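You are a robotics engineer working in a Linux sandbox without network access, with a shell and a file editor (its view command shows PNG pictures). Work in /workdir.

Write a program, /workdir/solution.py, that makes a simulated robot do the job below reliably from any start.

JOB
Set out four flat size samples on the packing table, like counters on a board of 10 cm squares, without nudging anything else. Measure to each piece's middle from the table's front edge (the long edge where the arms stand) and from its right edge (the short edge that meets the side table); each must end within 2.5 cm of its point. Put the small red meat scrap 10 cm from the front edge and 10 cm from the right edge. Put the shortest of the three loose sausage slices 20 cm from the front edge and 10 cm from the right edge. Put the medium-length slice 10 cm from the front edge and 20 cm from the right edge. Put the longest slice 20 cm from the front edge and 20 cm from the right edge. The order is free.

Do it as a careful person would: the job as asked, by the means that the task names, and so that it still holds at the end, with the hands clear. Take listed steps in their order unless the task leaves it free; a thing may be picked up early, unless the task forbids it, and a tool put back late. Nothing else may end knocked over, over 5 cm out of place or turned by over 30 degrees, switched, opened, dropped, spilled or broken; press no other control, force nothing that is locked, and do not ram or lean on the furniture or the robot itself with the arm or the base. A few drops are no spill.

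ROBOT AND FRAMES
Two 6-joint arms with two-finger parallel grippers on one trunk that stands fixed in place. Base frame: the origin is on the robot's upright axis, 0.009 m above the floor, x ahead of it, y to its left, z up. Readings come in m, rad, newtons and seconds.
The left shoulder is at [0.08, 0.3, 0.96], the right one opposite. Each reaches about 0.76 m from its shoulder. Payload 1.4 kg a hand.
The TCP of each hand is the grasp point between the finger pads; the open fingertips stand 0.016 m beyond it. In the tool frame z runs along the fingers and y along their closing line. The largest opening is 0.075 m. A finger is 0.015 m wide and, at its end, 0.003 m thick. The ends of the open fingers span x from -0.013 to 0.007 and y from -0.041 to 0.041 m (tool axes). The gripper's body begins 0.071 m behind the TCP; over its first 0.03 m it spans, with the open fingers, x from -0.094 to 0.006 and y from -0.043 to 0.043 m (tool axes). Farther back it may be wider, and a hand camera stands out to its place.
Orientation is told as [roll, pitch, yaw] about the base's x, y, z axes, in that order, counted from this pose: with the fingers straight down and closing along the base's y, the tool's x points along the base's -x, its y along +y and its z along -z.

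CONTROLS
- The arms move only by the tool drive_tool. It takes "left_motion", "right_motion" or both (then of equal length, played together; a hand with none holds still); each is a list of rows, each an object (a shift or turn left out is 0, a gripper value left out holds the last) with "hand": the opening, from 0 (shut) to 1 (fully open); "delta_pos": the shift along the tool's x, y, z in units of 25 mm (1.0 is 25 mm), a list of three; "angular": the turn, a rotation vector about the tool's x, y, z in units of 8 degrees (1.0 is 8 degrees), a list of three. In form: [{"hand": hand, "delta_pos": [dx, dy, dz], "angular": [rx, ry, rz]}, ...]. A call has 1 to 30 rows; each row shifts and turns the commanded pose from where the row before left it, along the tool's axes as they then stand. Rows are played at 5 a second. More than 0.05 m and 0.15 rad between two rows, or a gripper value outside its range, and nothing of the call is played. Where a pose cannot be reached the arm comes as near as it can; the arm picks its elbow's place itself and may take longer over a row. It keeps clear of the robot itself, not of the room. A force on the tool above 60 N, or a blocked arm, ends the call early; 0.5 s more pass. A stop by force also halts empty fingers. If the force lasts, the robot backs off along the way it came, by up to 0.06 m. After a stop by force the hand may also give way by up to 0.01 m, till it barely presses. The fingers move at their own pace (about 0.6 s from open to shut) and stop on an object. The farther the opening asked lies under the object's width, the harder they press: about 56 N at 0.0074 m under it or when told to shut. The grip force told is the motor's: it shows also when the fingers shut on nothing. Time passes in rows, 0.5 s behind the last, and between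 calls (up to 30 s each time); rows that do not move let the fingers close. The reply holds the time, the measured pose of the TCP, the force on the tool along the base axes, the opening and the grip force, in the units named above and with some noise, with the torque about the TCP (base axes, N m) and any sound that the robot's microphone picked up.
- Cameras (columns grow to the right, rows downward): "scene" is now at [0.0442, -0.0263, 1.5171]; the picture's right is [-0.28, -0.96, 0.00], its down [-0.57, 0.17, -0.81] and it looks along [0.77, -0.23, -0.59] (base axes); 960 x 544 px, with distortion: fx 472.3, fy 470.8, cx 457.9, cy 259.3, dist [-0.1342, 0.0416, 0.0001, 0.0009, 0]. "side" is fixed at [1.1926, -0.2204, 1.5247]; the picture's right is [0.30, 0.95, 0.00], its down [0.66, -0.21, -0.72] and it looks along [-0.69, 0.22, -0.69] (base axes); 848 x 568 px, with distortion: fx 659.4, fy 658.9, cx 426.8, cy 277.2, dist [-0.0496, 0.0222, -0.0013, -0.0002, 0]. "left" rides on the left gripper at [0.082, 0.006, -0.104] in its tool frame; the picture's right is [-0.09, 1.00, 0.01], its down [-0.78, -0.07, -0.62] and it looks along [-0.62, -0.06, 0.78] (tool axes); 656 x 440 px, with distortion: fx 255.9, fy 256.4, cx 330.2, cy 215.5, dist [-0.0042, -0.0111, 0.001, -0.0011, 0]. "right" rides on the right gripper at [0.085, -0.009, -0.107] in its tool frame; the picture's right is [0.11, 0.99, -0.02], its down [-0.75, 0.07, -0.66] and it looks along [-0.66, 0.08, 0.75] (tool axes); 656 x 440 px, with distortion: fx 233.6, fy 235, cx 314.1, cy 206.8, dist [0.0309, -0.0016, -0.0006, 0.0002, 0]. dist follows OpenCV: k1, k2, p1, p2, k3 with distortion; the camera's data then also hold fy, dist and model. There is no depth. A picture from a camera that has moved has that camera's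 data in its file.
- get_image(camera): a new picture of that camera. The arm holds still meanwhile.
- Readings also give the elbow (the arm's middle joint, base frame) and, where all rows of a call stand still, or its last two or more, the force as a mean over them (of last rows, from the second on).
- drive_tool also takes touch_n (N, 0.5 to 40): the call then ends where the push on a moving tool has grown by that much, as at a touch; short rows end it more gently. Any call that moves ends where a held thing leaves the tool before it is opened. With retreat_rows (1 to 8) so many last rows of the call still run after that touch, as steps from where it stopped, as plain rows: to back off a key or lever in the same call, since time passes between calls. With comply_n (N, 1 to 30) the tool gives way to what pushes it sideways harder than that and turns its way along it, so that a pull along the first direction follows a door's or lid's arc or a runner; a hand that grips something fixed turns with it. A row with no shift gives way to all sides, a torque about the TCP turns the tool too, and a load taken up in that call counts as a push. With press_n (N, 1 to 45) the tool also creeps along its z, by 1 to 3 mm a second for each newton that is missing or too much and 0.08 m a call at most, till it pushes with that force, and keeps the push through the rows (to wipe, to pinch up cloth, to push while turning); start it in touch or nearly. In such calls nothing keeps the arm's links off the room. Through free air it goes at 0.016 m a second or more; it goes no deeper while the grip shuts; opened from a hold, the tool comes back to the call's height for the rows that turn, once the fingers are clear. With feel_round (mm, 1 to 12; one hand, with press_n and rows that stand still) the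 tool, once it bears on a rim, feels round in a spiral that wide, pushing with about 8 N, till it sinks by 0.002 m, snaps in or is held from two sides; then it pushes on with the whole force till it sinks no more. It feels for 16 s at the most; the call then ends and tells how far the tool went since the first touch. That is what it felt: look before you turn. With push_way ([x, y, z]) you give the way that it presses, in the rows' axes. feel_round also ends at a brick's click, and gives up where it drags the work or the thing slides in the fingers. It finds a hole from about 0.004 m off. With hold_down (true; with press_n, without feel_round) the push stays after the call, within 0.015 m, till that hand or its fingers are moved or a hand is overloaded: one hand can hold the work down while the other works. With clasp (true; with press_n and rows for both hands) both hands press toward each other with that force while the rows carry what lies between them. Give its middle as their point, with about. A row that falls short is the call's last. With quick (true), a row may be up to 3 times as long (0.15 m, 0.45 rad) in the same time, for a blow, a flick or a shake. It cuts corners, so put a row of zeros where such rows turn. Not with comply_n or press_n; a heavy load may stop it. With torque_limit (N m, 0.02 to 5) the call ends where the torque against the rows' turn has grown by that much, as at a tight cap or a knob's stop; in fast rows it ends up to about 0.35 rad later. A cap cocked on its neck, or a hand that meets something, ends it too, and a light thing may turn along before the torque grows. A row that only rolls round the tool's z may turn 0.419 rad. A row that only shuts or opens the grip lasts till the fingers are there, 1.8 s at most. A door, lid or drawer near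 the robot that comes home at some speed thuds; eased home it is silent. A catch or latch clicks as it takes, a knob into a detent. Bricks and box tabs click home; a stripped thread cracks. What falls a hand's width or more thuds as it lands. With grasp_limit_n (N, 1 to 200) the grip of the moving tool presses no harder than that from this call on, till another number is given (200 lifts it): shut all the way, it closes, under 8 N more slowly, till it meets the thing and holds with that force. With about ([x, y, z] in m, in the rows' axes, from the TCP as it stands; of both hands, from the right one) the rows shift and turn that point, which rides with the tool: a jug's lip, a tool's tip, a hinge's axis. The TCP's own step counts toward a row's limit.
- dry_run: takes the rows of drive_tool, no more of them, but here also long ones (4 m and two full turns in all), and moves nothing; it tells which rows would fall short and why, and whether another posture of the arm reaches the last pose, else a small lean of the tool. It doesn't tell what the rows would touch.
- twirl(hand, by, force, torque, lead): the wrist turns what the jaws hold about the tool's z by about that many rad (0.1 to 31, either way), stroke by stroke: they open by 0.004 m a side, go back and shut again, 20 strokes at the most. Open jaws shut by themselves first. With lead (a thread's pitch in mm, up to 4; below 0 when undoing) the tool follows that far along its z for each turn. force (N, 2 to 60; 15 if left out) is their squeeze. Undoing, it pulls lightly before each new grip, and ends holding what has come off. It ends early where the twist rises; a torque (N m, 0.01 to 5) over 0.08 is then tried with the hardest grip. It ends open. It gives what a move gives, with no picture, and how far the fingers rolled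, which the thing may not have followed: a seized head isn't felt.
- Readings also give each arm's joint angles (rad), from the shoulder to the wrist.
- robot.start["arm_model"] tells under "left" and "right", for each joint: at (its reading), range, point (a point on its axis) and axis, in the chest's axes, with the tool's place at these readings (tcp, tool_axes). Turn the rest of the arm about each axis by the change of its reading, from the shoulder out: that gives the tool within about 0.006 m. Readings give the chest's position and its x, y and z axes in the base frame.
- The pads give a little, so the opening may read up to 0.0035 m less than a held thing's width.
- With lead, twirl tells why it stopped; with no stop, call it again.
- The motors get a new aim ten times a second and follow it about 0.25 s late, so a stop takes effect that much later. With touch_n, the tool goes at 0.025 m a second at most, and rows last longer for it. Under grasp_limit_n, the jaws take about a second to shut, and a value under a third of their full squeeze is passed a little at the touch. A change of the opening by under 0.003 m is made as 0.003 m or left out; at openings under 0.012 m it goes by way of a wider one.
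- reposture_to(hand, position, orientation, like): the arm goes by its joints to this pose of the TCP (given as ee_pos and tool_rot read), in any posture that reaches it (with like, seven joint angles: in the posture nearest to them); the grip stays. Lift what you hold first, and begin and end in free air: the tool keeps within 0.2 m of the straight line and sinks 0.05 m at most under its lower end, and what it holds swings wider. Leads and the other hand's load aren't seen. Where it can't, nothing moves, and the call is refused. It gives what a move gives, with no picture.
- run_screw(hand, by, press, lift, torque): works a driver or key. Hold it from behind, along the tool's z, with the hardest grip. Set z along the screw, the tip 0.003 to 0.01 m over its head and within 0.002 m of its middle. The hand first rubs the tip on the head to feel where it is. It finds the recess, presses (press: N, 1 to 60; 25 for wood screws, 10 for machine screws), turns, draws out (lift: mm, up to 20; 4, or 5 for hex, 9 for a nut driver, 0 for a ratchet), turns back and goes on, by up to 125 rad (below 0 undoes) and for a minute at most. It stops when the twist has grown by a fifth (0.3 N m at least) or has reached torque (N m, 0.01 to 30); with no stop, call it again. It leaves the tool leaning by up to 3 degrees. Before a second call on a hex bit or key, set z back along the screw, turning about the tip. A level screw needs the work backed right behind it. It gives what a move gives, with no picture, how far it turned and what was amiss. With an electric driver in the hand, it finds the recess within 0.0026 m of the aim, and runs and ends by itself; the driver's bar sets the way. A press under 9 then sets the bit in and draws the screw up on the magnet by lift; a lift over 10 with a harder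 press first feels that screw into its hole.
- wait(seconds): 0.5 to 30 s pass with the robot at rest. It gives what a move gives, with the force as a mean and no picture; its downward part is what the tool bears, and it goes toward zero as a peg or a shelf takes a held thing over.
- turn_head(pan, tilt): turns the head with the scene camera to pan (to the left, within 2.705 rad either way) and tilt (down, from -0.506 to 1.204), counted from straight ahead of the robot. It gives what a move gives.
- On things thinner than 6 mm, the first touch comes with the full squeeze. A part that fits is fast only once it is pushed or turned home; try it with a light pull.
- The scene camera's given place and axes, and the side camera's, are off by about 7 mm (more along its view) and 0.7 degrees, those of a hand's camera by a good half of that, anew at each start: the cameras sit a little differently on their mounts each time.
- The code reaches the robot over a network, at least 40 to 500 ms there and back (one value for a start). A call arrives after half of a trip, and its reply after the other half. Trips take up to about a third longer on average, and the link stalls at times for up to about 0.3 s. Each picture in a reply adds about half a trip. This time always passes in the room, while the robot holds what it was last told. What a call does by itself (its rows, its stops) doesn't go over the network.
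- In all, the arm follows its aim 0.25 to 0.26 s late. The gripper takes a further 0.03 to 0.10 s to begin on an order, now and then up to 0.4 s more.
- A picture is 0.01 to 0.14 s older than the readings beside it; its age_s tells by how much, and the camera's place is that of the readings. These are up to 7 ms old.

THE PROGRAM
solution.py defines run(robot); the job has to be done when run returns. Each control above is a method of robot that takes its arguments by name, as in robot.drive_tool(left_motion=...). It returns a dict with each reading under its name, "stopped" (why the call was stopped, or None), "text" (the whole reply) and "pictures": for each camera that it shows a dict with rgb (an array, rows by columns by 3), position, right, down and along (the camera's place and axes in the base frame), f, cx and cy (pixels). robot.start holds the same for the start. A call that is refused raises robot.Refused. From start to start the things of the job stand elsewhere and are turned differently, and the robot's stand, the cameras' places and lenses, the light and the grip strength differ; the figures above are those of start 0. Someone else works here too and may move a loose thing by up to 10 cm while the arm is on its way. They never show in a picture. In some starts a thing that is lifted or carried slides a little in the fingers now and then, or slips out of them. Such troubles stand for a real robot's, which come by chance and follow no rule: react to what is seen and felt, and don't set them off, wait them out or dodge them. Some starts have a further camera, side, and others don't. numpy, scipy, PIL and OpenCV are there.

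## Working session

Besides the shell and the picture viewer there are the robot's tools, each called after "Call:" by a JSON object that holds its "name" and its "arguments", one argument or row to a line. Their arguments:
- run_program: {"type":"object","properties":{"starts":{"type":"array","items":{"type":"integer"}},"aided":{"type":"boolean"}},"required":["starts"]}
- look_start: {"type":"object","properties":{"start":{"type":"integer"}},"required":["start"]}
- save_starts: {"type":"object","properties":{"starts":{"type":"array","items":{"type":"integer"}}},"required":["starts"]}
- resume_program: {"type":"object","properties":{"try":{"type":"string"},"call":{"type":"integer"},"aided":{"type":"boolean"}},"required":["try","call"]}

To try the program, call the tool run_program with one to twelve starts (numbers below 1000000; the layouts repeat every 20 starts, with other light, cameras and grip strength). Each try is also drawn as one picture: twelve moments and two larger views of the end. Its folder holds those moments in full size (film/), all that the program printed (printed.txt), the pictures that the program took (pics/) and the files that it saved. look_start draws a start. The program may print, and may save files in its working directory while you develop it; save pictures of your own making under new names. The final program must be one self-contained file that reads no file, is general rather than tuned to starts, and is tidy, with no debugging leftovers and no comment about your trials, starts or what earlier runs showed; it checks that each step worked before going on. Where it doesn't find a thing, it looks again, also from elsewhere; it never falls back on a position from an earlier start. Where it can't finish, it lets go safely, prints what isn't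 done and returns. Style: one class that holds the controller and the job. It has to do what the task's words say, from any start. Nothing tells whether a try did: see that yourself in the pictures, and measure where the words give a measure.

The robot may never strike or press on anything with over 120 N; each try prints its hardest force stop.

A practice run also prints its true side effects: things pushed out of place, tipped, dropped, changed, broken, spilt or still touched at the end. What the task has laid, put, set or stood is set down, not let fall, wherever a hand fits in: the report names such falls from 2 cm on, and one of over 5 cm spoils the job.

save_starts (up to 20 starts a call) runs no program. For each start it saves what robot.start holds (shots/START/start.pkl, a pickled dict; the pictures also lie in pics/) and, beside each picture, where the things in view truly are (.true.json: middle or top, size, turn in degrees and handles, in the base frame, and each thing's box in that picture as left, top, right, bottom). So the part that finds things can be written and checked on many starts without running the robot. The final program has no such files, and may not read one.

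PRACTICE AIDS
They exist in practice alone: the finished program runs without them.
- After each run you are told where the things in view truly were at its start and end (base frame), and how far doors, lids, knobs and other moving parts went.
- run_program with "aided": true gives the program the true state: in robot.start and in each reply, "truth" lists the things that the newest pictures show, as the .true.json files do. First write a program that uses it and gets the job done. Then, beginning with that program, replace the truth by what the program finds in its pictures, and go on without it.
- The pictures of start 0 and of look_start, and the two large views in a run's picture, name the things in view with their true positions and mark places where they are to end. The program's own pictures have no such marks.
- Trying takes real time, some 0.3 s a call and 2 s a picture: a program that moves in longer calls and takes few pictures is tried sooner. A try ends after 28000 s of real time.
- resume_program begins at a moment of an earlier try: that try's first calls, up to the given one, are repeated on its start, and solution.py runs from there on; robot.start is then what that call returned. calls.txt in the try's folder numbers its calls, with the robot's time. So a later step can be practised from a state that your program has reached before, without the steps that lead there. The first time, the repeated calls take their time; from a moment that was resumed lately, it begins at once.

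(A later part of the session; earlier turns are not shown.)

View /workdir/m_scene0.png

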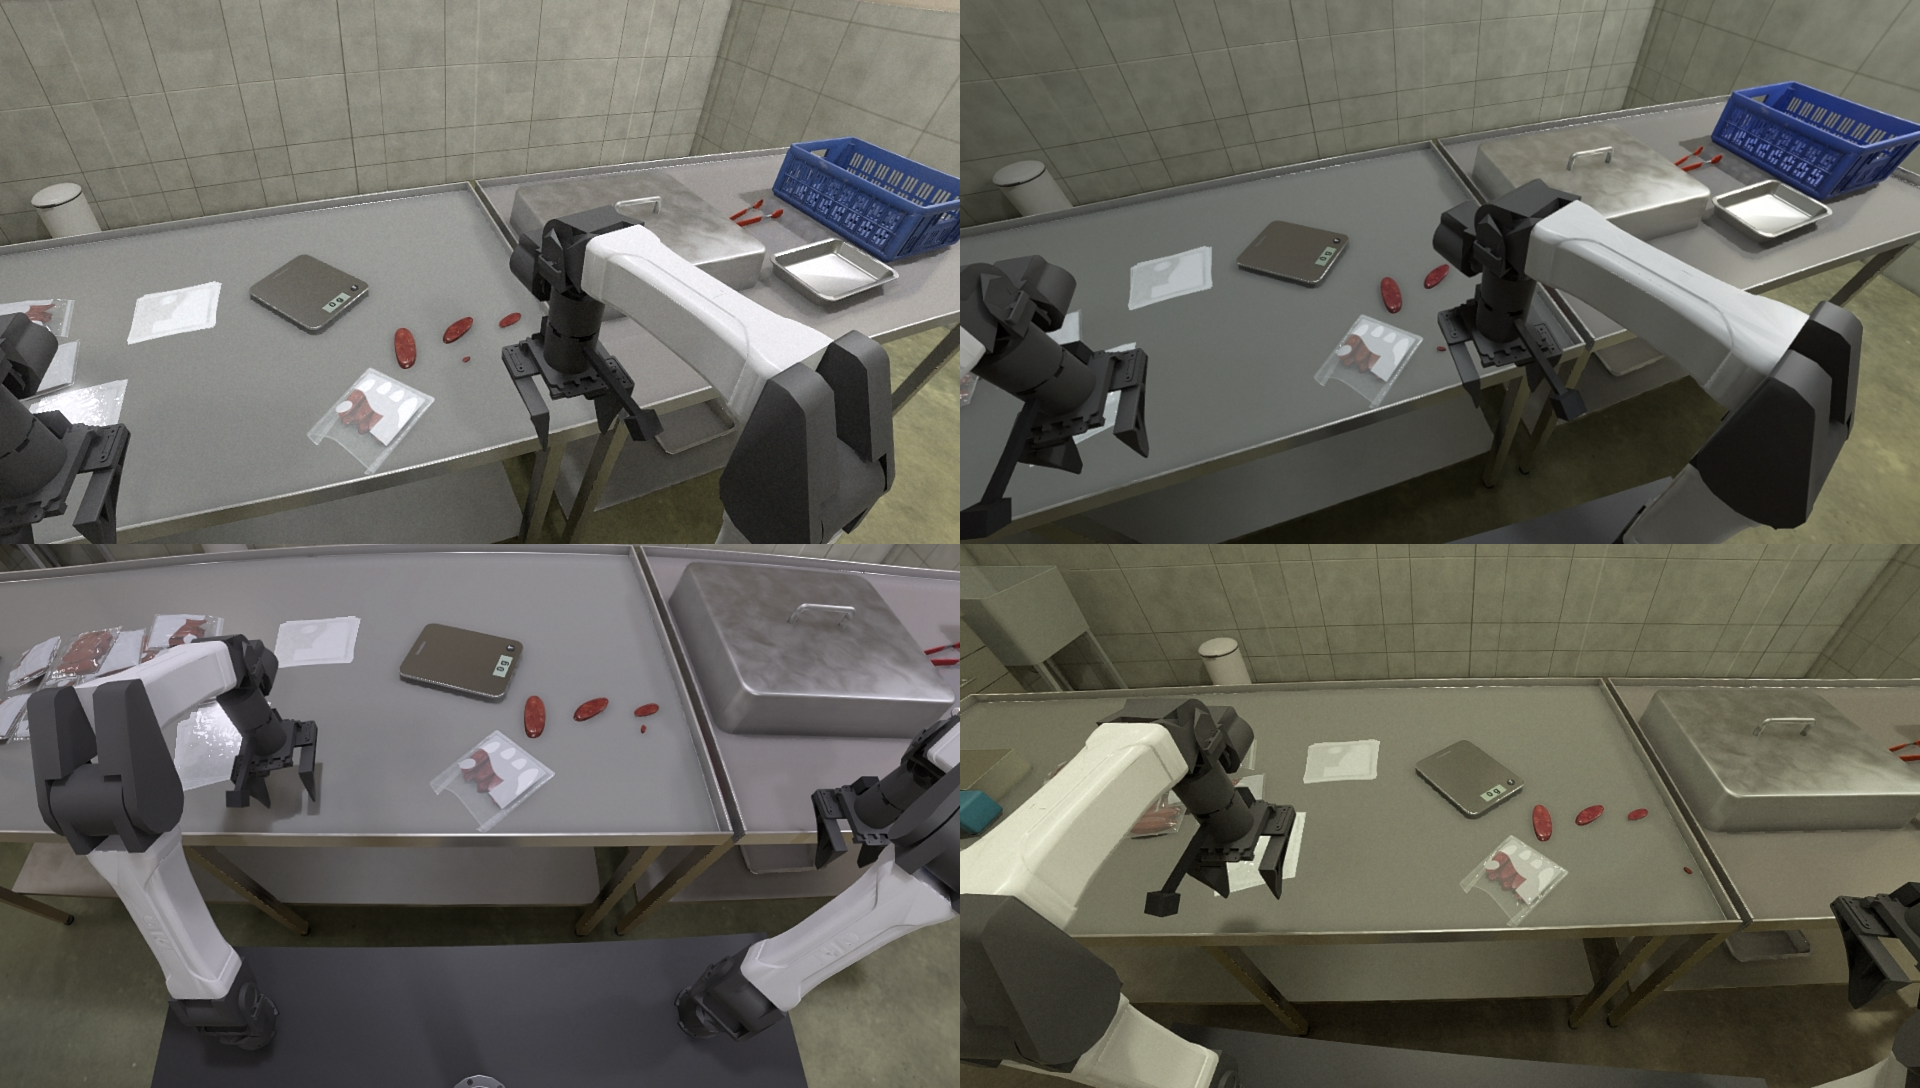

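View /workdir/m_scene12.png

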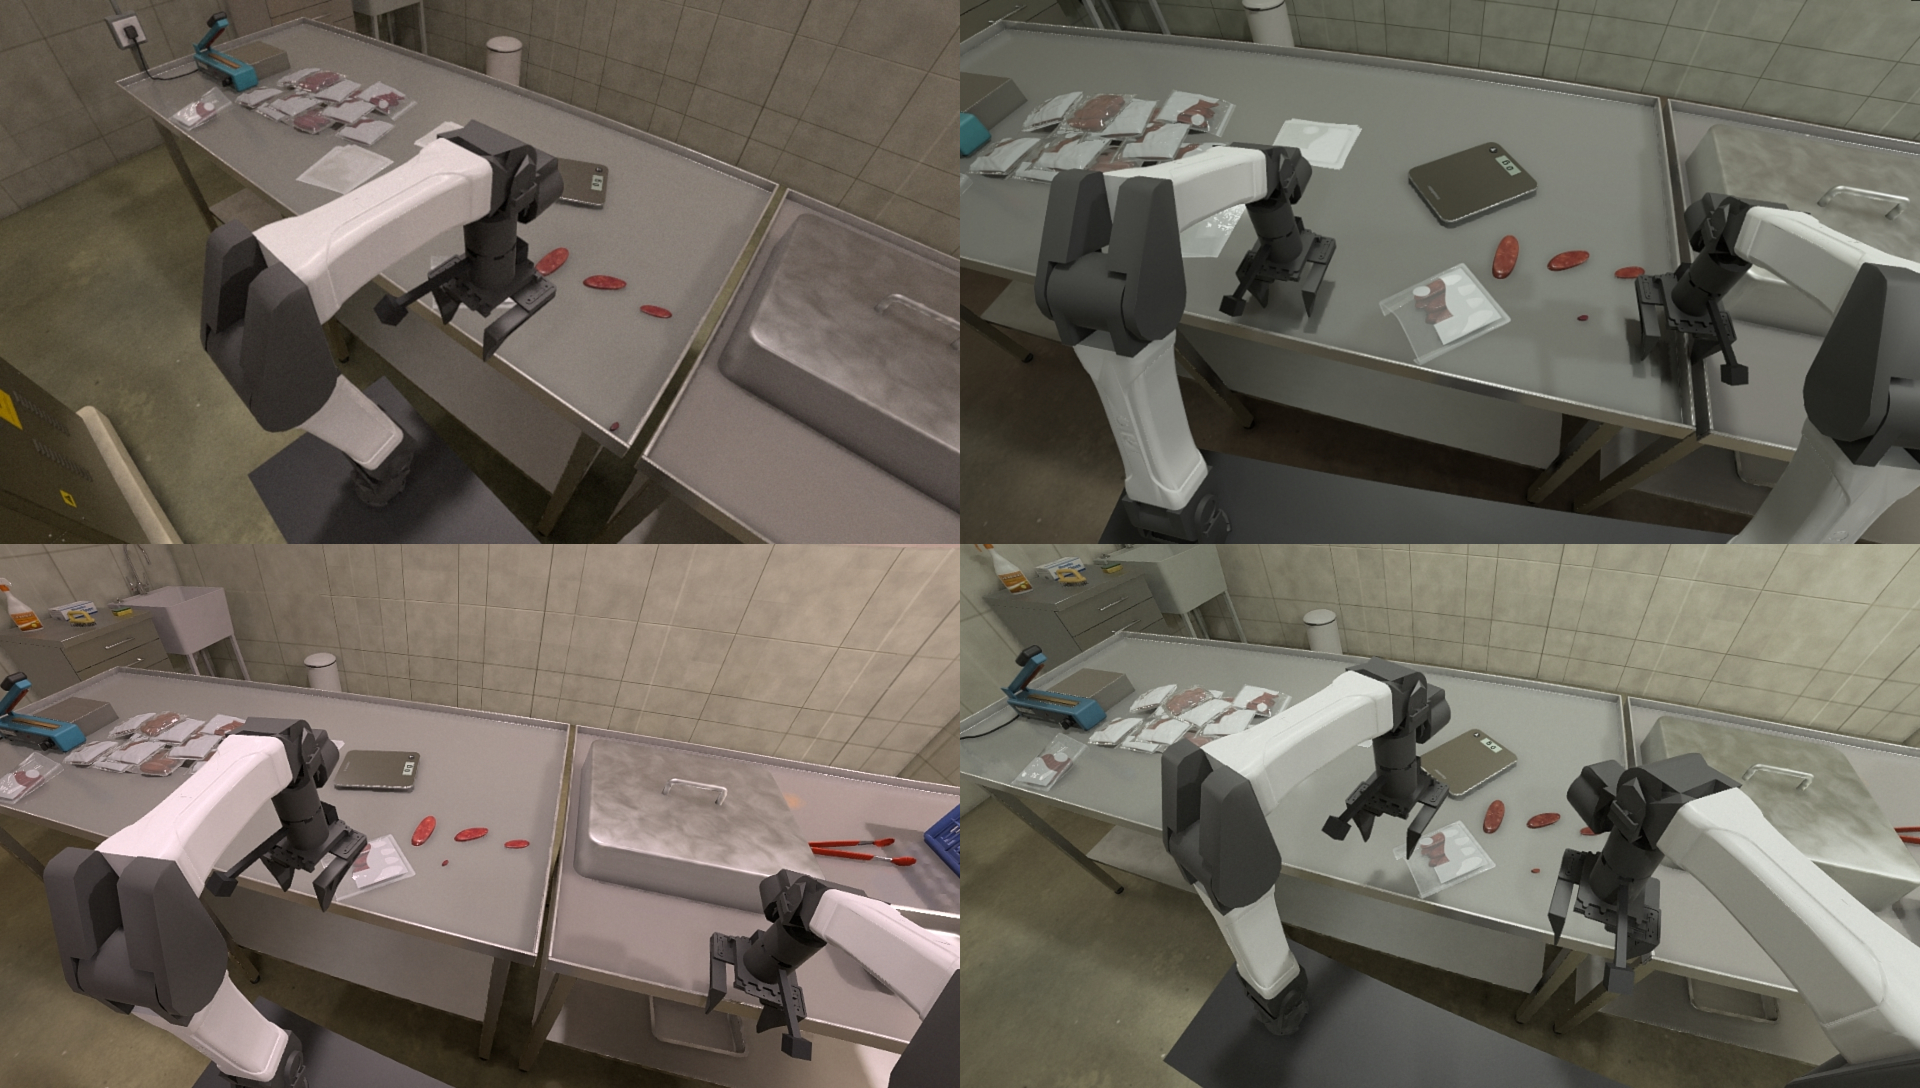

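View /workdir/m_scene4.png

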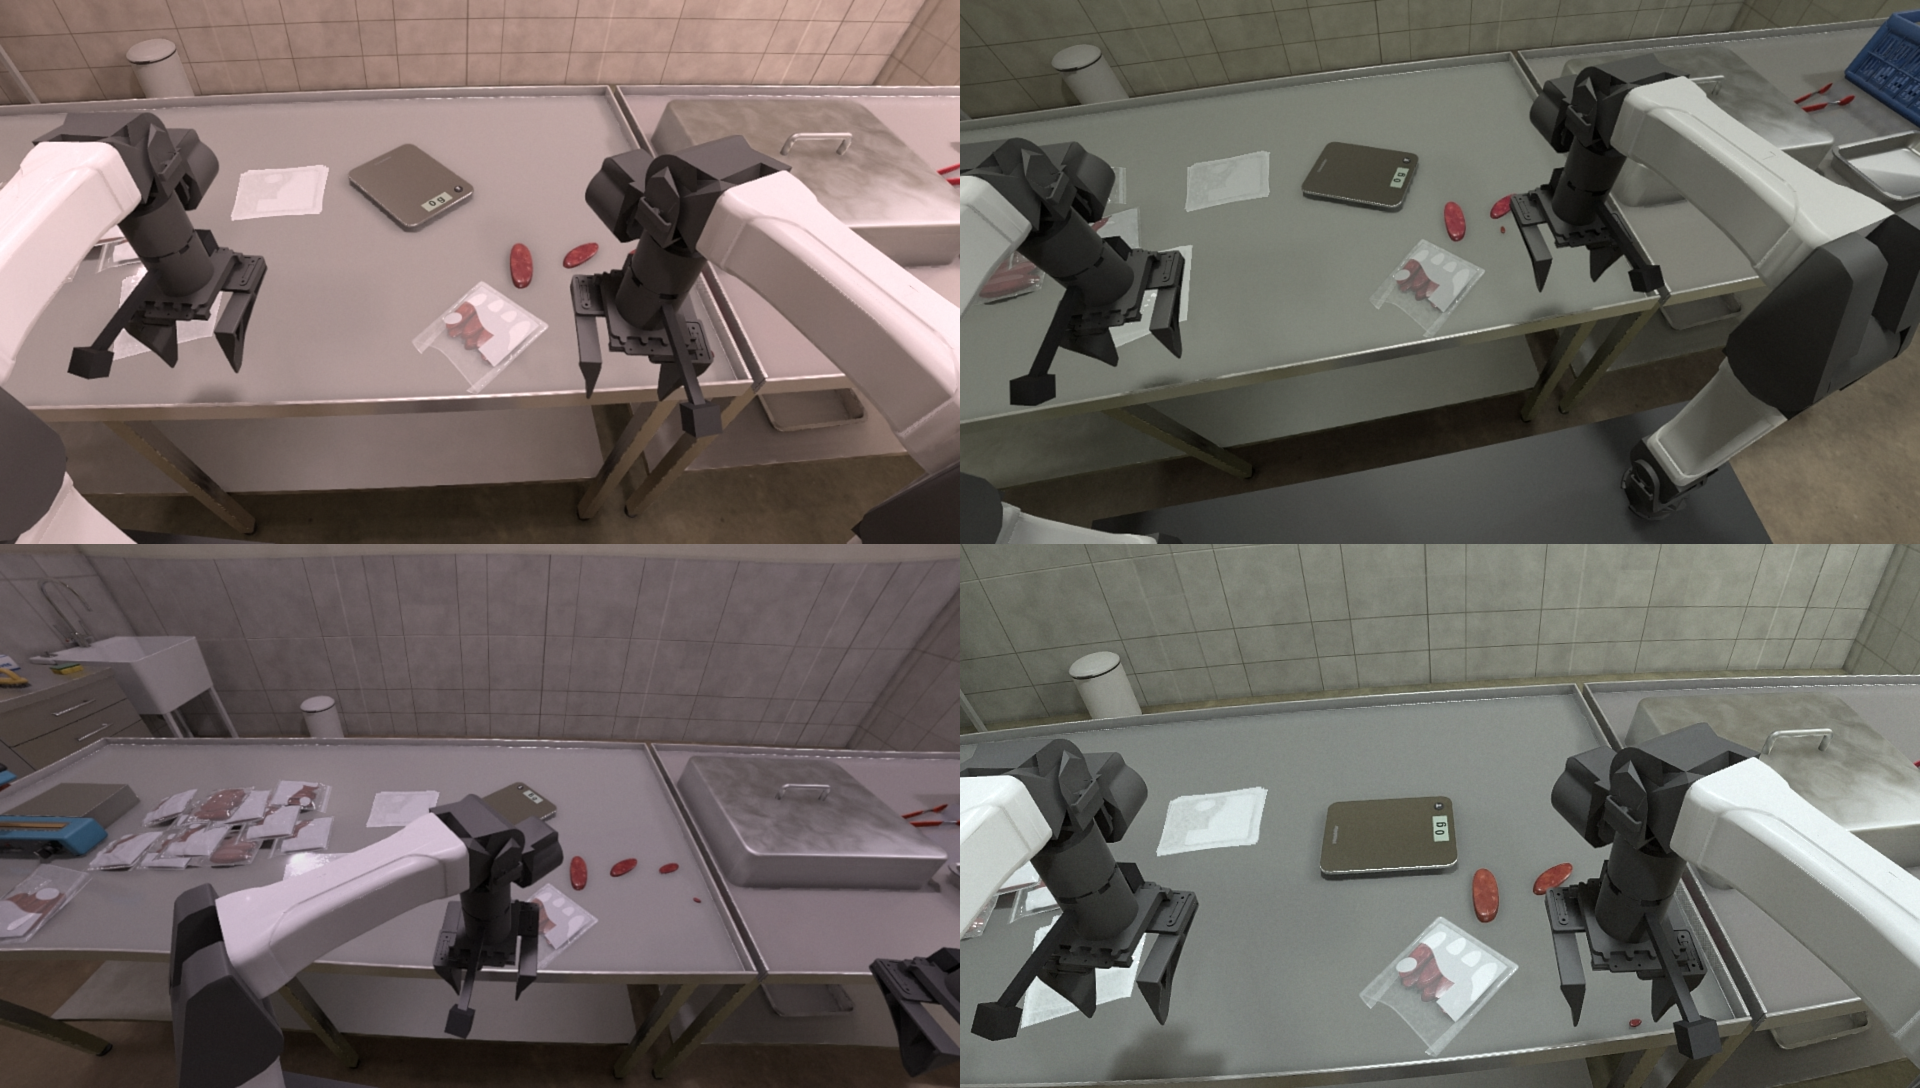

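```bash
cd /workdir; cat > z.py <<'E'
import cv2,numpy as np
a=cv2.imread('shots/12/pics/000_scene.png')[330:490,520:760]
b=cv2.imread('shots/0/pics/000_side.png')[230:430,110:410]
c=cv2.imread('shots/2/pics/000_scene.png')[130:330,500:800]
d=cv2.imread('shots/13/pics/000_right.png')
r=lambda x:cv2.resize(x,(780,520),interpolation=cv2.INTER_CUBIC)
cv2.imwrite('z.png',np.vstack([np.hstack([r(a),r(b)]),np.hstack([r(c),r(d)])]))
E
python3 z.py; python3 - <<'E'
import json,numpy as np,pickle
for i in range(20):
    T={}
    for c in ['scene','side','right','left']:
        t=json.load(open(f'/workdir/shots/{i}/pics/000_{c}.true.json'))
        for th in t['things']: T[(th['name'],str(th.get('centre',th.get('top'))))]=th
    sl=[t for t in T.values() if t['name'].startswith('loose')]
    sl.sort(key=lambda t:np.linalg.norm(np.array(t['corners'])[:,None]-np.array(t['corners'])[None],axis=2).max())
    P=np.array([t['centre'][:2] for t in sl])
    ref=np.array([[0.2765,0.075],[0.2777,0.185],[0.256,0.295]])
    a=ref-ref.mean(0);b=P-P.mean(0)
    th=np.arctan2((a[:,0]*b[:,1]-a[:,1]*b[:,0]).sum(),(a*b).sum())
    R=np.array([[np.cos(th),-np.sin(th)],[np.sin(th),np.cos(th)]])
    o=P.mean(0)-R@ref.mean(0)
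    sc=[t for t in T.values() if 'scrap' in t['name']][0]
    tb=[t for t in T.values() if t['name']=='packing table']
    print(i,'corner',o.round(3),'yaw %.1f'%np.degrees(th),'res',np.abs((P-o)@R-ref).max().round(4),'scrap uv',((sc['centre'][:2]-o)@R).round(3),round(sc['yaw']-np.degrees(th)),'z',sc['foot_top_z'][0], ((tb[0]['top'][:2]-o)@R).round(3) if tb else '')
E
```

```text
0 corner [ 0.398 -0.402] yaw -0.4 res 0.0001 scrap uv [0.2   0.191] 113 z 0.841 [0.417 0.995]
1 corner [ 0.41 -0.41] yaw 5.4 res 0.0004 scrap uv [0.092 0.243] 64 z 0.85 
2 corner [ 0.317 -0.407] yaw -1.2 res 0.0003 scrap uv [0.229 0.092] -19 z 0.858 [0.417 0.995]
3 corner [ 0.401 -0.479] yaw 6.4 res 0.0003 scrap uv [0.124 0.028] -153 z 0.853 [0.418 0.995]
4 corner [ 0.4   -0.397] yaw 5.9 res 0.0004 scrap uv [0.063 0.027] 28 z 0.854 [0.42  0.994]
5 corner [ 0.336 -0.451] yaw 0.4 res 0.0003 scrap uv [0.217 0.207] 171 z 0.85 [0.417 0.995]
6 corner [ 0.408 -0.416] yaw 4.9 res 0.0006 scrap uv [0.182 0.039] 63 z 0.841 [0.417 0.996]
7 corner [ 0.335 -0.39 ] yaw 3.3 res 0.0003 scrap uv [0.027 0.136] 102 z 0.852 
8 corner [ 0.328 -0.377] yaw 2.2 res 0.0 scrap uv [0.141 0.029] -94 z 0.851 
9 corner [ 0.303 -0.356] yaw -6.1 res 0.0002 scrap uv [0.196 0.132] 129 z 0.857 
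10 corner [ 0.295 -0.334] yaw -3.8 res 0.0005 scrap uv [0.219 0.106] -172 z 0.85 [0.415 0.995]
11 corner [ 0.325 -0.404] yaw -1.2 res 0.0003 scrap uv [0.188 0.147] -45 z 0.845 
12 corner [0.343 0.094] yaw 6.7 res 0.0003 scrap uv [0.027 0.029] -15 z 0.849 [0.416 0.995]
13 corner [ 0.29  -0.316] yaw -5.1 res 0.0003 scrap uv [0.16  0.154] -70 z 0.858 [0.414 0.996]
14 corner [0.399 0.024] yaw 5.4 res 0.0006 scrap uv [0.176 0.218] -29 z 0.849 
15 corner [ 0.365 -0.203] yaw 6.8 res 0.0006 scrap uv [0.138 0.188] -72 z 0.844 
16 corner [ 0.342 -0.478] yaw 2.7 res 0.0001 scrap uv [0.234 0.088] 152 z 0.855 [0.414 0.995]
17 corner [ 0.328 -0.404] yaw 1.7 res 0.0006 scrap uv [0.12  0.021] 60 z 0.846 
18 corner [ 0.323 -0.393] yaw 3.0 res 0.0003 scrap uv [0.218 0.13 ] 120 z 0.857 [0.417 0.996]
19 corner [ 0.378 -0.435] yaw 4.3 res 0.0006 scrap uv [0.2   0.073] 4 z 0.846 
```

View /workdir/z.png

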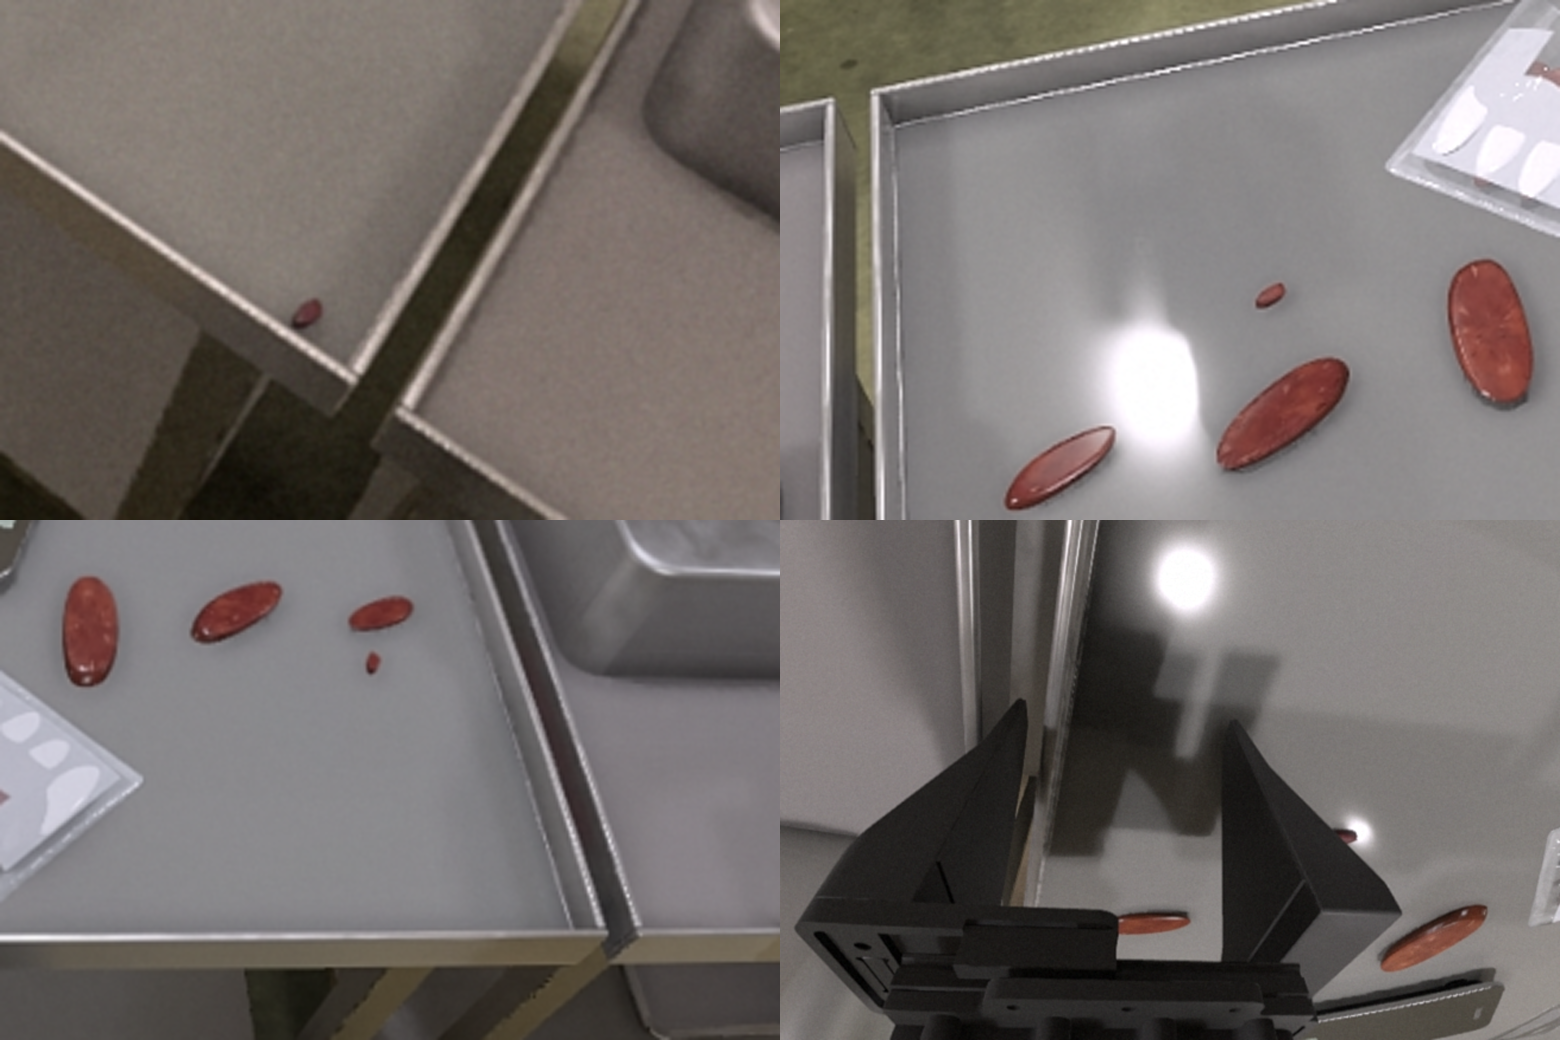

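```bash
cd /workdir; cat > kin.py <<'E'
import numpy as np, pickle
from scipy.spatial.transform import Rotation as Rot
from scipy.optimize import least_squares
DOWN=np.diag([-1.,1,-1])
class Kin:
    def __init__(s,m,chest):
        s.at=np.array(m['at']);s.pt=np.array(m['point'])+chest;s.ax=np.array(m['axis']);s.rng=np.array(m['range'])
        s.tcp=np.array(m['tcp'])+chest;s.R=np.array(m['tool_axes']).T
        s.idx=[0,1,3,4,5,6]
    def fk(s,q):
        R=np.eye(3);t=np.zeros(3)
        for i in s.idx:
            r=Rot.from_rotvec(s.ax[i]/np.linalg.norm(s.ax[i])*(q[i]-s.at[i])).as_matrix()
            t=t+R@(s.pt[i]-r@s.pt[i]);R=R@r
        return R@s.tcp+t,R@s.R
    def ik(s,p,R,q0=None,m=0.03):
        q0=np.array([0,0.8,0,1.8,0.5,1.57,0]) if q0 is None else q0
        def f(x):
            q=np.zeros(7);q[s.idx]=x;pp,RR=s.fk(q)
            return np.r_[pp-p,0.2*Rot.from_matrix(RR@R.T).as_rotvec()]
        r=least_squares(f,np.clip(q0[s.idx],s.rng[s.idx,0]+m+1e-3,s.rng[s.idx,1]-m-1e-3),bounds=(s.rng[s.idx,0]+m,s.rng[s.idx,1]-m),xtol=1e-5,ftol=1e-5)
        q=np.zeros(7);q[s.idx]=r.x
        return q,np.linalg.norm(r.fun)
def tool(yaw,tilt):
    return Rot.from_euler('z',yaw).as_matrix()@Rot.from_euler('y',-tilt).as_matrix()@DOWN
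if __name__=='__main__':
    s=pickle.load(open('shots/0/start.pkl','rb'))
    k=Kin(s['arm_model']['right'],np.array(s['chest position']))
    s2=pickle.load(open('shots/13/start.pkl','rb'))
    print(k.fk(np.array(s2['right_joint angles']))[0],s2['right_ee_pos'],s2['right_joint angles'])
    for yaw in [0,-20,-40,-60,-80,-100,115]:
        out=[]
        for tilt in [-30,-15,0,10,20,30,40,50,60]:
            q=None;lo=None;hi=None
            for r in np.arange(0.2,0.75,0.01):
                q,e=k.ik(np.array([0.06+r,-0.3,0.86]),tool(np.radians(yaw),np.radians(tilt)),q,m=0.08)
                if e<1e-3:
                    hi=r; lo=lo or r
            out.append('%d:%s-%s'%(tilt,'%.2f'%lo if lo else None,'%.2f'%hi if hi else None))
        print(yaw,*out)
E
python3 kin.py
```

```text
[ 0.40021007 -0.30037629  0.88461569] [0.4003, -0.3003, 0.8851] [0.003, 0.466, 0.0, 1.627, 1.035, 1.581, 0.009]
0 -30:0.20-0.28 -15:0.20-0.38 0:0.20-0.46 10:0.20-0.51 20:0.20-0.55 30:0.20-0.60 40:0.20-0.64 50:0.24-0.68 60:0.30-0.72
-20 -30:0.20-0.29 -15:0.20-0.38 0:0.20-0.47 10:0.20-0.51 20:0.20-0.55 30:0.20-0.59 40:0.20-0.63 50:0.21-0.67 60:0.28-0.70
-40 -30:0.20-0.32 -15:0.20-0.40 0:0.20-0.47 10:0.20-0.51 20:0.20-0.54 30:0.20-0.58 40:0.20-0.61 50:0.20-0.64 60:0.20-0.67
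-60 -30:0.20-0.38 -15:0.20-0.44 0:0.20-0.48 10:0.20-0.51 20:0.20-0.53 30:0.20-0.55 40:0.20-0.57 50:0.20-0.59 60:0.20-0.61
-80 -30:0.20-0.45 -15:0.20-0.48 0:0.20-0.50 10:0.20-0.51 20:0.20-0.52 30:0.20-0.52 40:0.20-0.52 50:0.22-0.52 60:0.32-0.52
-100 -30:0.20-0.53 -15:0.20-0.52 0:0.20-0.51 10:0.20-0.50 20:0.20-0.49 30:0.23-0.47 40:None-None 50:None-None 60:None-None
115 -30:0.20-0.57 -15:0.20-0.55 0:0.20-0.52 10:0.20-0.49 20:None-None 30:None-None 40:None-None 50:None-None 60:None-None
```

```bash
cd /workdir; cat > base.py <<'E'
import numpy as np, cv2, pickle
from scipy.spatial.transform import Rotation as Rot
DOWN=np.diag([-1.,1,-1])
np.set_printoptions(precision=4,suppress=True,linewidth=200)
def tool(yaw,tilt,roll=0):
    return Rot.from_euler('z',yaw,degrees=True).as_matrix()@Rot.from_euler('y',-tilt,degrees=True).as_matrix()@Rot.from_euler('x',roll,degrees=True).as_matrix()@DOWN
class X:
    def __init__(s,robot):
        s.r=robot;s.last=robot.start;s.cmd={h:s.pose(h) for h in('left','right')};s.log=[]
    def pose(s,h):
        return np.array(s.last[h+'_ee_pos']),Rot.from_euler('xyz',s.last[h+'_tool_rot']).as_matrix()@DOWN
    def rows(s,h,p,R,step=0.03,hand=None,n=None):
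        p0,R0=s.cmd[h];p=np.array(p,float)
        rv=Rot.from_matrix(R0.T@R).as_rotvec()
        n=n or max(1,int(np.ceil(max(np.linalg.norm(p-p0)/step,np.linalg.norm(rv)/0.12))))
        out=[];Rc=R0
        for i in range(n):
            row={'delta_pos':(Rc.T@(p-p0)/n/0.025).tolist(),'angular':(np.degrees(rv/n)/8).tolist()}
            if hand is not None: row['hand']=hand
            out.append(row);Rc=Rc@Rot.from_rotvec(rv/n).as_matrix()
        return out
    def go(s,h,p,R=None,step=0.03,hand=None,n=None,tag='',**kw):
        R=s.cmd[h][1] if R is None else R
        rows=s.rows(h,p,R,step,hand,n)
        s.last=s.r.drive_tool(**{h+'_motion':rows},**kw);s.cmd[h]=(np.array(p,float),R)
        s.show(h,tag);return s.last
    def show(s,h,tag=''):
        p,R=s.pose(h);L=s.last
        print(tag,'t%.1f'%L['t'],'cmd',s.cmd[h][0],'err',((p-s.cmd[h][0])*1000).round(1),'rot',np.degrees(Rot.from_matrix(R@s.cmd[h][1].T).as_rotvec()).round(1),'F',L[h+'_ft_force'],'w',L[h+'_width'],L[h+'_finger_force'],L['stopped'] or '',list(L.get('pictures',{})))
    def pic(s,cam,name):
        r=s.r.get_image(camera=cam)
        pickle.dump(r,open(name+'.pkl','wb'))
        return r
E
cat base.py > solution.py; cat >> solution.py <<'E'
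def run(robot):
    x=X(robot);h='right'
    r=x.go(h,[0.25,-0.55,1.05],tool(0,0));print(r['text']);print(r.keys())
    r=robot.turn_head(pan=-0.45,tilt=0.95);print(r['text'],list(r['pictures']))
    r=x.pic('scene','a');print(r['text'],r.keys())
    x.go(h,[0.48,-0.28,0.95],tool(0,10),hand=0.5)
    x.go(h,[0.48,-0.28,0.95],tag='still')
    x.go(h,[0.48,-0.28,0.95],tag='still')
    x.go(h,[0.48,-0.28,0.89])
    x.pic('right','b')
    for z in np.arange(0.886,0.835,-0.003):
        x.go(h,[0.48,-0.28,z],tag='down')
    x.pic('right','c');x.pic('scene','d');x.pic('side','e')
    for z in np.arange(0.842,0.88,0.003):
        x.go(h,[0.48,-0.28,z],tag='up')
    x.go(h,[0.48,-0.28,0.89])
    r=x.go(h,[0.48,-0.28,0.83],step=0.004,touch_n=3,tag='touch');print(r['text'])
    x.go(h,[0.48,-0.28,0.83],tag='still')
    x.go(h,[0.48,-0.28,0.88],tag='up 50')
    print(robot.dry_run(right_motion=[{'delta_pos':[-8,0,0]}])['text'])
E
```

```text
(no output)
```

Call:
{"name": "run_program", "arguments": {
  "starts": [0],
  "aided": true
}}

```text
start 0: the program ran to its end; ended at 38 s after 47 calls; force stops 0; side effects: none; picture: runs/002_start0/film.png
truly, at the start (base frame, m): sausage scrap middle [0.599, -0.213, 0.844], turned 113.0 degrees; packing table top [0.822, 0.59, 0.841], turned -90.0 degrees; loose sausage slice middle [0.675, -0.329, 0.844]; loose sausage slice middle [0.677, -0.219, 0.845]; loose sausage slice middle [0.656, -0.109, 0.846]; slice of the part-filled pouch middle [0.497, -0.069, 0.853]; slice of the part-filled pouch middle [0.504, -0.061, 0.846]; slice of the part-filled pouch middle [0.523, -0.054, 0.853]; part-filled pouch middle [0.516, -0.026, 0.853]; slice of the part-filled pouch middle [0.525, -0.035, 0.846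]; slice of the part-filled pouch middle [0.542, -0.032, 0.853]; slice of the part-filled pouch middle [0.548, -0.012, 0.846]; slice of the part-filled pouch middle [0.56, -0.009, 0.853]; top pouch of the fan middle [0.596, 0.494, 0.844]; lower pouch of the fan middle [0.599, 0.491, 0.842]; lower pouch of the fan middle [0.612, 0.476, 0.843]
truly, at the end (base frame, m): sausage scrap middle [0.599, -0.213, 0.844], turned 113.0 degrees; packing table top [0.822, 0.59, 0.841], turned -90.0 degrees; loose sausage slice middle [0.675, -0.329, 0.844]; loose sausage slice middle [0.677, -0.219, 0.845]; loose sausage slice middle [0.656, -0.109, 0.846]; slice of the part-filled pouch middle [0.497, -0.069, 0.853]; slice of the part-filled pouch middle [0.504, -0.061, 0.846]; slice of the part-filled pouch middle [0.523, -0.054, 0.853]; slice of the part-filled pouch middle [0.525, -0.035, 0.846]; slice of the part-filled pouch middle [0.542, -0.032, 0.853]; part-filled pouch middle [0.516, -0.026, 0.853]; slice of the part-filled pouch middle [0.548, -0.012, 0.846]; slice of the part-filled pouch middle [0.56, -0.009, 0.853]; kitchen scale tare button middle [0.84, -0.036, 0.86], slid to -0.0 (shut 0.0, open 0.002); top pouch of the fan middle [0.596, 0.494, 0.844]; lower pouch of the fan middle [0.599, 0.491, 0.842]
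truly, parts that move: kitchen scale tare button slides from 0 (shut) to 2 (open) mm: -0 at the start, -0 to -0 on the way, -0 at the end
.1] rot [ 0.4 -0.7  0.2] F [-8.5, -2.6, 1.8] w 0.038 0.1  []
up t29.8 cmd [ 0.48  -0.28   0.863] err [ 24.  127.6  -2.8] rot [ 0.4 -0.7  0.2] F [-6.1, -1.5, 1.4] w 0.038 0.0  []
up t30.8 cmd [ 0.48  -0.28   0.866] err [ 24.2 127.4  -5.5] rot [ 0.4 -0.6  0.2] F [-7.6, -2.7, 0.9] w 0.038 0.1  []
up t31.5 cmd [ 0.48  -0.28   0.869] err [ 24.4 126.9  -8. ] rot [ 0.4 -0.6  0.2] F [-8.1, -1.8, -2.5] w 0.038 0.1  []
up t32.3 cmd [ 0.48  -0.28   0.872] err [ 25.4 128.1  -9.9] rot [ 0.4 -0.7  0.3] F [-11.1, -4.2, -1.6] w 0.038 0.1  []
up t33.1 cmd [ 0.48  -0.28   0.875] err [ 26.6 128.1  -9.1] rot [ 0.5 -0.8  0.2] F [-7.0, -3.1, -0.5] w 0.038 0.1  []
up t33.9 cmd [ 0.48  -0.28   0.878] err [ 25.7 127.9 -11. ] rot [ 0.4 -0.6  0.2] F [-7.5, -2.8, -1.5] w 0.038 0.2  []
 t34.6 cmd [ 0.48 -0.28  0.89] err [ 24.2 127.6 -14.7] rot [ 0.3 -0.2  0.2] F [-2.8, -1.0, -0.1] w 0.038 0.1  []
touch t36.1 cmd [ 0.48 -0.28  0.83] err [ 25.  127.2  44.1] rot [ 0.3 -0.4  0.2] F [-7.0, -2.6, -1.4] w 0.038 0.1 stopped in row 4 (right hand): the force on the tool changed by as much as was asked; the commanded pose now lies on the row's line, as far along as the tool got []
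t: 36.1
left_ee_pos: [0.3059, 0.2974, 1.0204]
left_tool_rot: [-0.007, 0.0, -0.012]
left_ft_force: [0.5, -0.5, 0.4]
left_moment: [0.04, -0.03, -0.01]
left_width: 0.075
left_finger_force: 0.1
left_joint angles: [0.007, 0.077, 0.0, 1.585, 1.48, 1.564, -0.005]
left_elbow: [0.1, 0.3, 1.223]
right_ee_pos: [0.505, -0.1528, 0.8741]
right_tool_rot: [0.005, -0.181, 0.002]
right_ft_force: [-7.0, -2.6, -1.4]
right_moment: [0.06, -0.03, 0.04]
right_width: 0.038
right_finger_force: 0.1
right_joint angles: [0.309, 0.84, 0.0, 1.04, 1.086, 1.621, 0.304]
right_elbow: [0.2659, -0.2342, 1.136]
right joints allow a turn about the tool's z of: [1.745, -2.443]
chest position: [0.0, -0.0001, 0.9599]
chest axes: [[1.0, 0.0, 0.0], [0.0, 1.0, 0.0], [0.0, 0.0, 1.0]]
head pan, tilt: [-0.452, 0.949]
stopped in row 4 (right hand): the force on the tool changed by as much as was asked; the commanded pose now lies on the row's line, as far along as the tool got
still t36.8 cmd [ 0.48 -0.28  0.83] err [ 25.3 127.7  44.6] rot [ 0.3 -0.5  0.2] F [4.6, 0.8, -1.1] w 0.038 0.2  []
up 50 t37.8 cmd [ 0.48 -0.28  0.88] err [ 25.9 127.   47.9] rot [ 0.6 -1.4  0.1] F [2.4, 0.2, 2.0] w 0.038 0.1  []
right hand would fall short: row 1 (row 1: joint 4 at its end (1 is at the shoulder); short by 0.176 m and 0.0 rad; no clear posture reaches the last pose from here)
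```

```bash
cd /workdir; ls runs/002_start0 runs/002_start0/pics; grep -v '^left_\|^chest' runs/002_start0/printed.txt | head -90 | cut -c1-260
```

```text
runs/002_start0:
a.pkl
b.pkl
c.pkl
calls.txt
d.pkl
e.pkl
film
film.png
pics
printed.txt
solution.py

runs/002_start0/pics:
000_left.json
000_left.png
000_right.json
000_right.png
000_scene.json
000_scene.png
000_side.json
000_side.png
003_scene.json
003_scene.png
009_right.json
009_right.png
030_right.json
030_right.png
031_scene.json
031_scene.png
032_side.json
032_side.png
 t2.0 cmd [ 0.25 -0.55  1.05] err [ 24.8 126.4 -15.6] rot [-0.4 -0.7 -0. ] F [-5.1, 2.3, -5.0] w 0.075 0.0  []
t: 2.0
right_ee_pos: [0.2748, -0.4236, 1.0344]
right_tool_rot: [-0.007, -0.012, 0.0]
right_ft_force: [-5.1, 2.3, -5.0]
right_moment: [-0.11, -0.04, -0.01]
right_width: 0.075
right_finger_force: 0.0
right_joint angles: [-0.445, 0.063, 0.0, 1.541, 1.524, 1.571, -0.445]
right_elbow: [0.093, -0.3158, 1.2228]
right hand out of reach, approached as far as the arm can: row 7 (row 7: joint 4 at its end (1 is at the shoulder); short by 0.019 m and 0.0 rad)
right joints allow a turn about the tool's z of: [2.618, -1.571]
head pan, tilt: [-0.284, 0.634]
dict_keys(['stopped', 'text', 't', 'left_ee_pos', 'left_tool_rot', 'left_ft_force', 'left_moment', 'left_width', 'left_finger_force', 'left_joint angles', 'left_elbow', 'right_ee_pos', 'right_tool_rot', 'right_ft_force', 'right_moment', 'right_width', 'right_f
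t: 3.3
right_ee_pos: [0.2751, -0.4239, 1.0347]
right_tool_rot: [-0.007, -0.014, -0.002]
right_ft_force: [-2.4, 2.2, -3.8]
right_moment: [-0.07, -0.04, -0.03]
right_width: 0.075
right_finger_force: 0.1
right_joint angles: [-0.447, 0.063, 0.0, 1.541, 1.522, 1.571, -0.445]
right_elbow: [0.093, -0.3158, 1.2228]
head pan, tilt: [-0.452, 0.948] []
taken dict_keys(['stopped', 'text', 'taken', 'truth', 'pictures'])
 t6.6 cmd [ 0.48 -0.28  0.95] err [ 26.2 125.9  -9.3] rot [ 0.5 -1.   0.2] F [3.4, 0.8, 0.8] w 0.038 0.1  []
still t7.3 cmd [ 0.48 -0.28  0.95] err [ 25.8 126.2  -9.6] rot [ 0.4 -0.9  0.2] F [-4.0, -2.6, -1.1] w 0.038 0.0  []
still t8.1 cmd [ 0.48 -0.28  0.95] err [ 25.8 126.2  -9.6] rot [ 0.4 -0.9  0.2] F [-4.3, -2.6, -2.3] w 0.038 0.0  []
 t9.3 cmd [ 0.48 -0.28  0.89] err [ 25.6 126.3 -17. ] rot [0.1 0.4 0.1] F [11.7, 4.2, 0.6] w 0.038 0.0  []
down t10.2 cmd [ 0.48  -0.28   0.886] err [ 25.  127.9 -16.3] rot [-0.   0.5  0.3] F [3.1, 0.7, -0.2] w 0.038 0.1  []
down t11.0 cmd [ 0.48  -0.28   0.883] err [ 24.3 127.6 -16.1] rot [-0.   0.5  0.2] F [7.6, 1.5, 1.3] w 0.038 0.1  []
down t11.7 cmd [ 0.48 -0.28  0.88] err [ 24.2 127.9 -15.1] rot [-0.   0.5  0.2] F [2.0, 0.2, 0.3] w 0.038 0.0  []
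down t12.5 cmd [ 0.48  -0.28   0.877] err [ 24.8 127.7 -15.5] rot [0.1 0.3 0.2] F [7.1, 1.9, 2.2] w 0.038 0.1  []
down t13.3 cmd [ 0.48  -0.28   0.874] err [ 24.8 128.  -12.8] rot [0.1 0.3 0.2] F [9.6, 3.5, 3.9] w 0.038 0.0  []
down t14.1 cmd [ 0.48  -0.28   0.871] err [ 24.9 127.8 -10.2] rot [0.1 0.3 0.2] F [10.0, 3.5, 4.0] w 0.0379 0.1  []
down t14.8 cmd [ 0.48  -0.28   0.868] err [ 24.7 127.6  -7.2] rot [ 0.2 -0.1  0.3] F [4.3, 1.8, 4.4] w 0.0379 0.0  []
down t15.6 cmd [ 0.48  -0.28   0.865] err [ 24.8 127.6  -4.4] rot [ 0.2 -0.1  0.3] F [8.9, 1.8, 5.5] w 0.0379 0.2  []
down t16.4 cmd [ 0.48  -0.28   0.862] err [ 24.6 127.9  -1.7] rot [ 0.3 -0.4  0.3] F [5.9, 2.3, 5.6] w 0.0379 0.1  []
down t17.2 cmd [ 0.48  -0.28   0.859] err [ 24.8 128.1   0.9] rot [ 0.3 -0.4  0.3] F [7.1, 1.7, 7.5] w 0.0379 0.0  []
down t17.9 cmd [ 0.48  -0.28   0.856] err [ 24.8 128.1   3.7] rot [ 0.3 -0.4  0.3] F [5.1, 1.3, 7.0] w 0.0379 0.1  []
down t18.7 cmd [ 0.48  -0.28   0.853] err [ 24.8 127.8   6.6] rot [ 0.4 -0.6  0.2] F [4.7, 0.8, 8.7] w 0.0379 0.1  []
down t19.5 cmd [ 0.48 -0.28  0.85] err [ 24.9 127.2   9.3] rot [ 0.4 -0.7  0.2] F [5.0, 2.6, 10.0] w 0.0379 0.1  []
down t20.2 cmd [ 0.48  -0.28   0.847] err [ 24.8 127.5  12.2] rot [ 0.5 -0.8  0.2] F [5.6, 1.4, 10.6] w 0.0379 0.0  []
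down t21.0 cmd [ 0.48  -0.28   0.844] err [ 24.8 127.5  14.9] rot [ 0.5 -0.9  0.2] F [5.6, 1.0, 11.9] w 0.0379 0.0  []
down t21.8 cmd [ 0.48  -0.28   0.841] err [ 24.7 127.4  17.7] rot [ 0.5 -1.   0.2] F [5.8, 0.9, 11.9] w 0.0378 0.0  []
down t22.6 cmd [ 0.48  -0.28   0.838] err [ 24.6 127.6  20.7] rot [ 0.6 -1.3  0.2] F [5.2, 1.5, 12.4] w 0.0378 0.1  []
down t23.3 cmd [ 0.48  -0.28   0.835] err [ 24.5 127.9  23.3] rot [ 0.6 -1.2  0.2] F [0.7, -0.2, 12.7] w 0.0378 0.0  []
up t24.4 cmd [ 0.48  -0.28   0.842] err [ 24.4 127.4  16.8] rot [ 0.6 -1.2  0.2] F [-3.2, -2.3, 10.0] w 0.0379 0.0  []
up t25.2 cmd [ 0.48  -0.28   0.845] err [ 24.2 127.8  14. ] rot [ 0.6 -1.2  0.2] F [-3.4, -2.4, 7.5] w 0.0379 0.1  []
up t26.0 cmd [ 0.48  -0.28   0.848] err [ 24.  128.   11.3] rot [ 0.6 -1.2  0.2] F [-6.5, -2.6, 7.2] w 0.0379 0.0  []
up t26.7 cmd [ 0.48  -0.28   0.851] err [ 23.9 127.8   8.5] rot [ 0.6 -1.1  0.2] F [-8.9, -2.8, 5.5] w 0.0379 0.1  []
up t27.5 cmd [ 0.48  -0.28   0.854] err [ 24.1 127.7   5.7] rot [ 0.5 -1.   0.2] F [-6.4, -2.6, 4.5] w 0.0379 0.1  []
up t28.3 cmd [ 0.48  -0.28   0.857] err [ 24.  127.7   2.7] rot [ 0.5 -1.   0.2] F [-6.3, -2.0, 3.8] w 0.0379 0.0  []
up t29.1 cmd [ 0.48 -0.28  0.86] err [ 24.2 127.3  -0.1] rot [ 0.4 -0.7  0.2] F [-8.5, -2.6, 1.8] w 0.038 0.1  []
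up t29.8 cmd [ 0.48  -0.28   0.863] err [ 24.  127.6  -2.8] rot [ 0.4 -0.7  0.2] F [-6.1, -1.5, 1.4] w 0.038 0.0  []
up t30.8 cmd [ 0.48  -0.28   0.866] err [ 24.2 127.4  -5.5] rot [ 0.4 -0.6  0.2] F [-7.6, -2.7, 0.9] w 0.038 0.1  []
up t31.5 cmd [ 0.48  -0.28   0.869] err [ 24.4 126.9  -8. ] rot [ 0.4 -0.6  0.2] F [-8.1, -1.8, -2.5] w 0.038 0.1  []
up t32.3 cmd [ 0.48  -0.28   0.872] err [ 25.4 128.1  -9.9] rot [ 0.4 -0.7  0.3] F [-11.1, -4.2, -1.6] w 0.038 0.1  []
up t33.1 cmd [ 0.48  -0.28   0.875] err [ 26.6 128.1  -9.1] rot [ 0.5 -0.8  0.2] F [-7.0, -3.1, -0.5] w 0.038 0.1  []
up t33.9 cmd [ 0.48  -0.28   0.878] err [ 25.7 127.9 -11. ] rot [ 0.4 -0.6  0.2] F [-7.5, -2.8, -1.5] w 0.038 0.2  []
 t34.6 cmd [ 0.48 -0.28  0.89] err [ 24.2 127.6 -14.7] rot [ 0.3 -0.2  0.2] F [-2.8, -1.0, -0.1] w 0.038 0.1  []
touch t36.1 cmd [ 0.48 -0.28  0.83] err [ 25.  127.2  44.1] rot [ 0.3 -0.4  0.2] F [-7.0, -2.6, -1.4] w 0.038 0.1 stopped in row 4 (right hand): the force on the tool changed by as much as was asked; the commanded pose now lies on the row's line, as far along 
t: 36.1
right_ee_pos: [0.505, -0.1528, 0.8741]
right_tool_rot: [0.005, -0.181, 0.002]
right_ft_force: [-7.0, -2.6, -1.4]
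right_moment: [0.06, -0.03, 0.04]
right_width: 0.038
right_finger_force: 0.1
right_joint angles: [0.309, 0.84, 0.0, 1.04, 1.086, 1.621, 0.304]
right_elbow: [0.2659, -0.2342, 1.136]
right joints allow a turn about the tool's z of: [1.745, -2.443]
head pan, tilt: [-0.452, 0.949]
stopped in row 4 (right hand): the force on the tool changed by as much as was asked; the commanded pose now lies on the row's line, as far along as the tool got
still t36.8 cmd [ 0.48 -0.28  0.83] err [ 25.3 127.7  44.6] rot [ 0.3 -0.5  0.2] F [4.6, 0.8, -1.1] w 0.038 0.2  []
up 50 t37.8 cmd [ 0.48 -0.28  0.88] err [ 25.9 127.   47.9] rot [ 0.6 -1.4  0.1] F [2.4, 0.2, 2.0] w 0.038 0.1  []
right hand would fall short: row 1 (row 1: joint 4 at its end (1 is at the shoulder); short by 0.176 m and 0.0 rad; no clear posture reaches the last pose from here)
```

```bash
cd /workdir; cat > z.py <<'E'
import cv2,numpy as np
d='runs/002_start0/pics/'
a=cv2.imread(d+'030_right.png')
b=cv2.resize(cv2.imread(d+'032_side.png')[130:350,180:508],(656,440),interpolation=cv2.INTER_CUBIC)
c=cv2.resize(cv2.imread(d+'031_scene.png')[100:400,200:647],(656,440))
e=cv2.imread(d+'009_right.png')
cv2.imwrite('z.png',np.vstack([np.hstack([a,b]),np.hstack([c,e])]))
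E
python3 z.py
```

```text
(no output)
```

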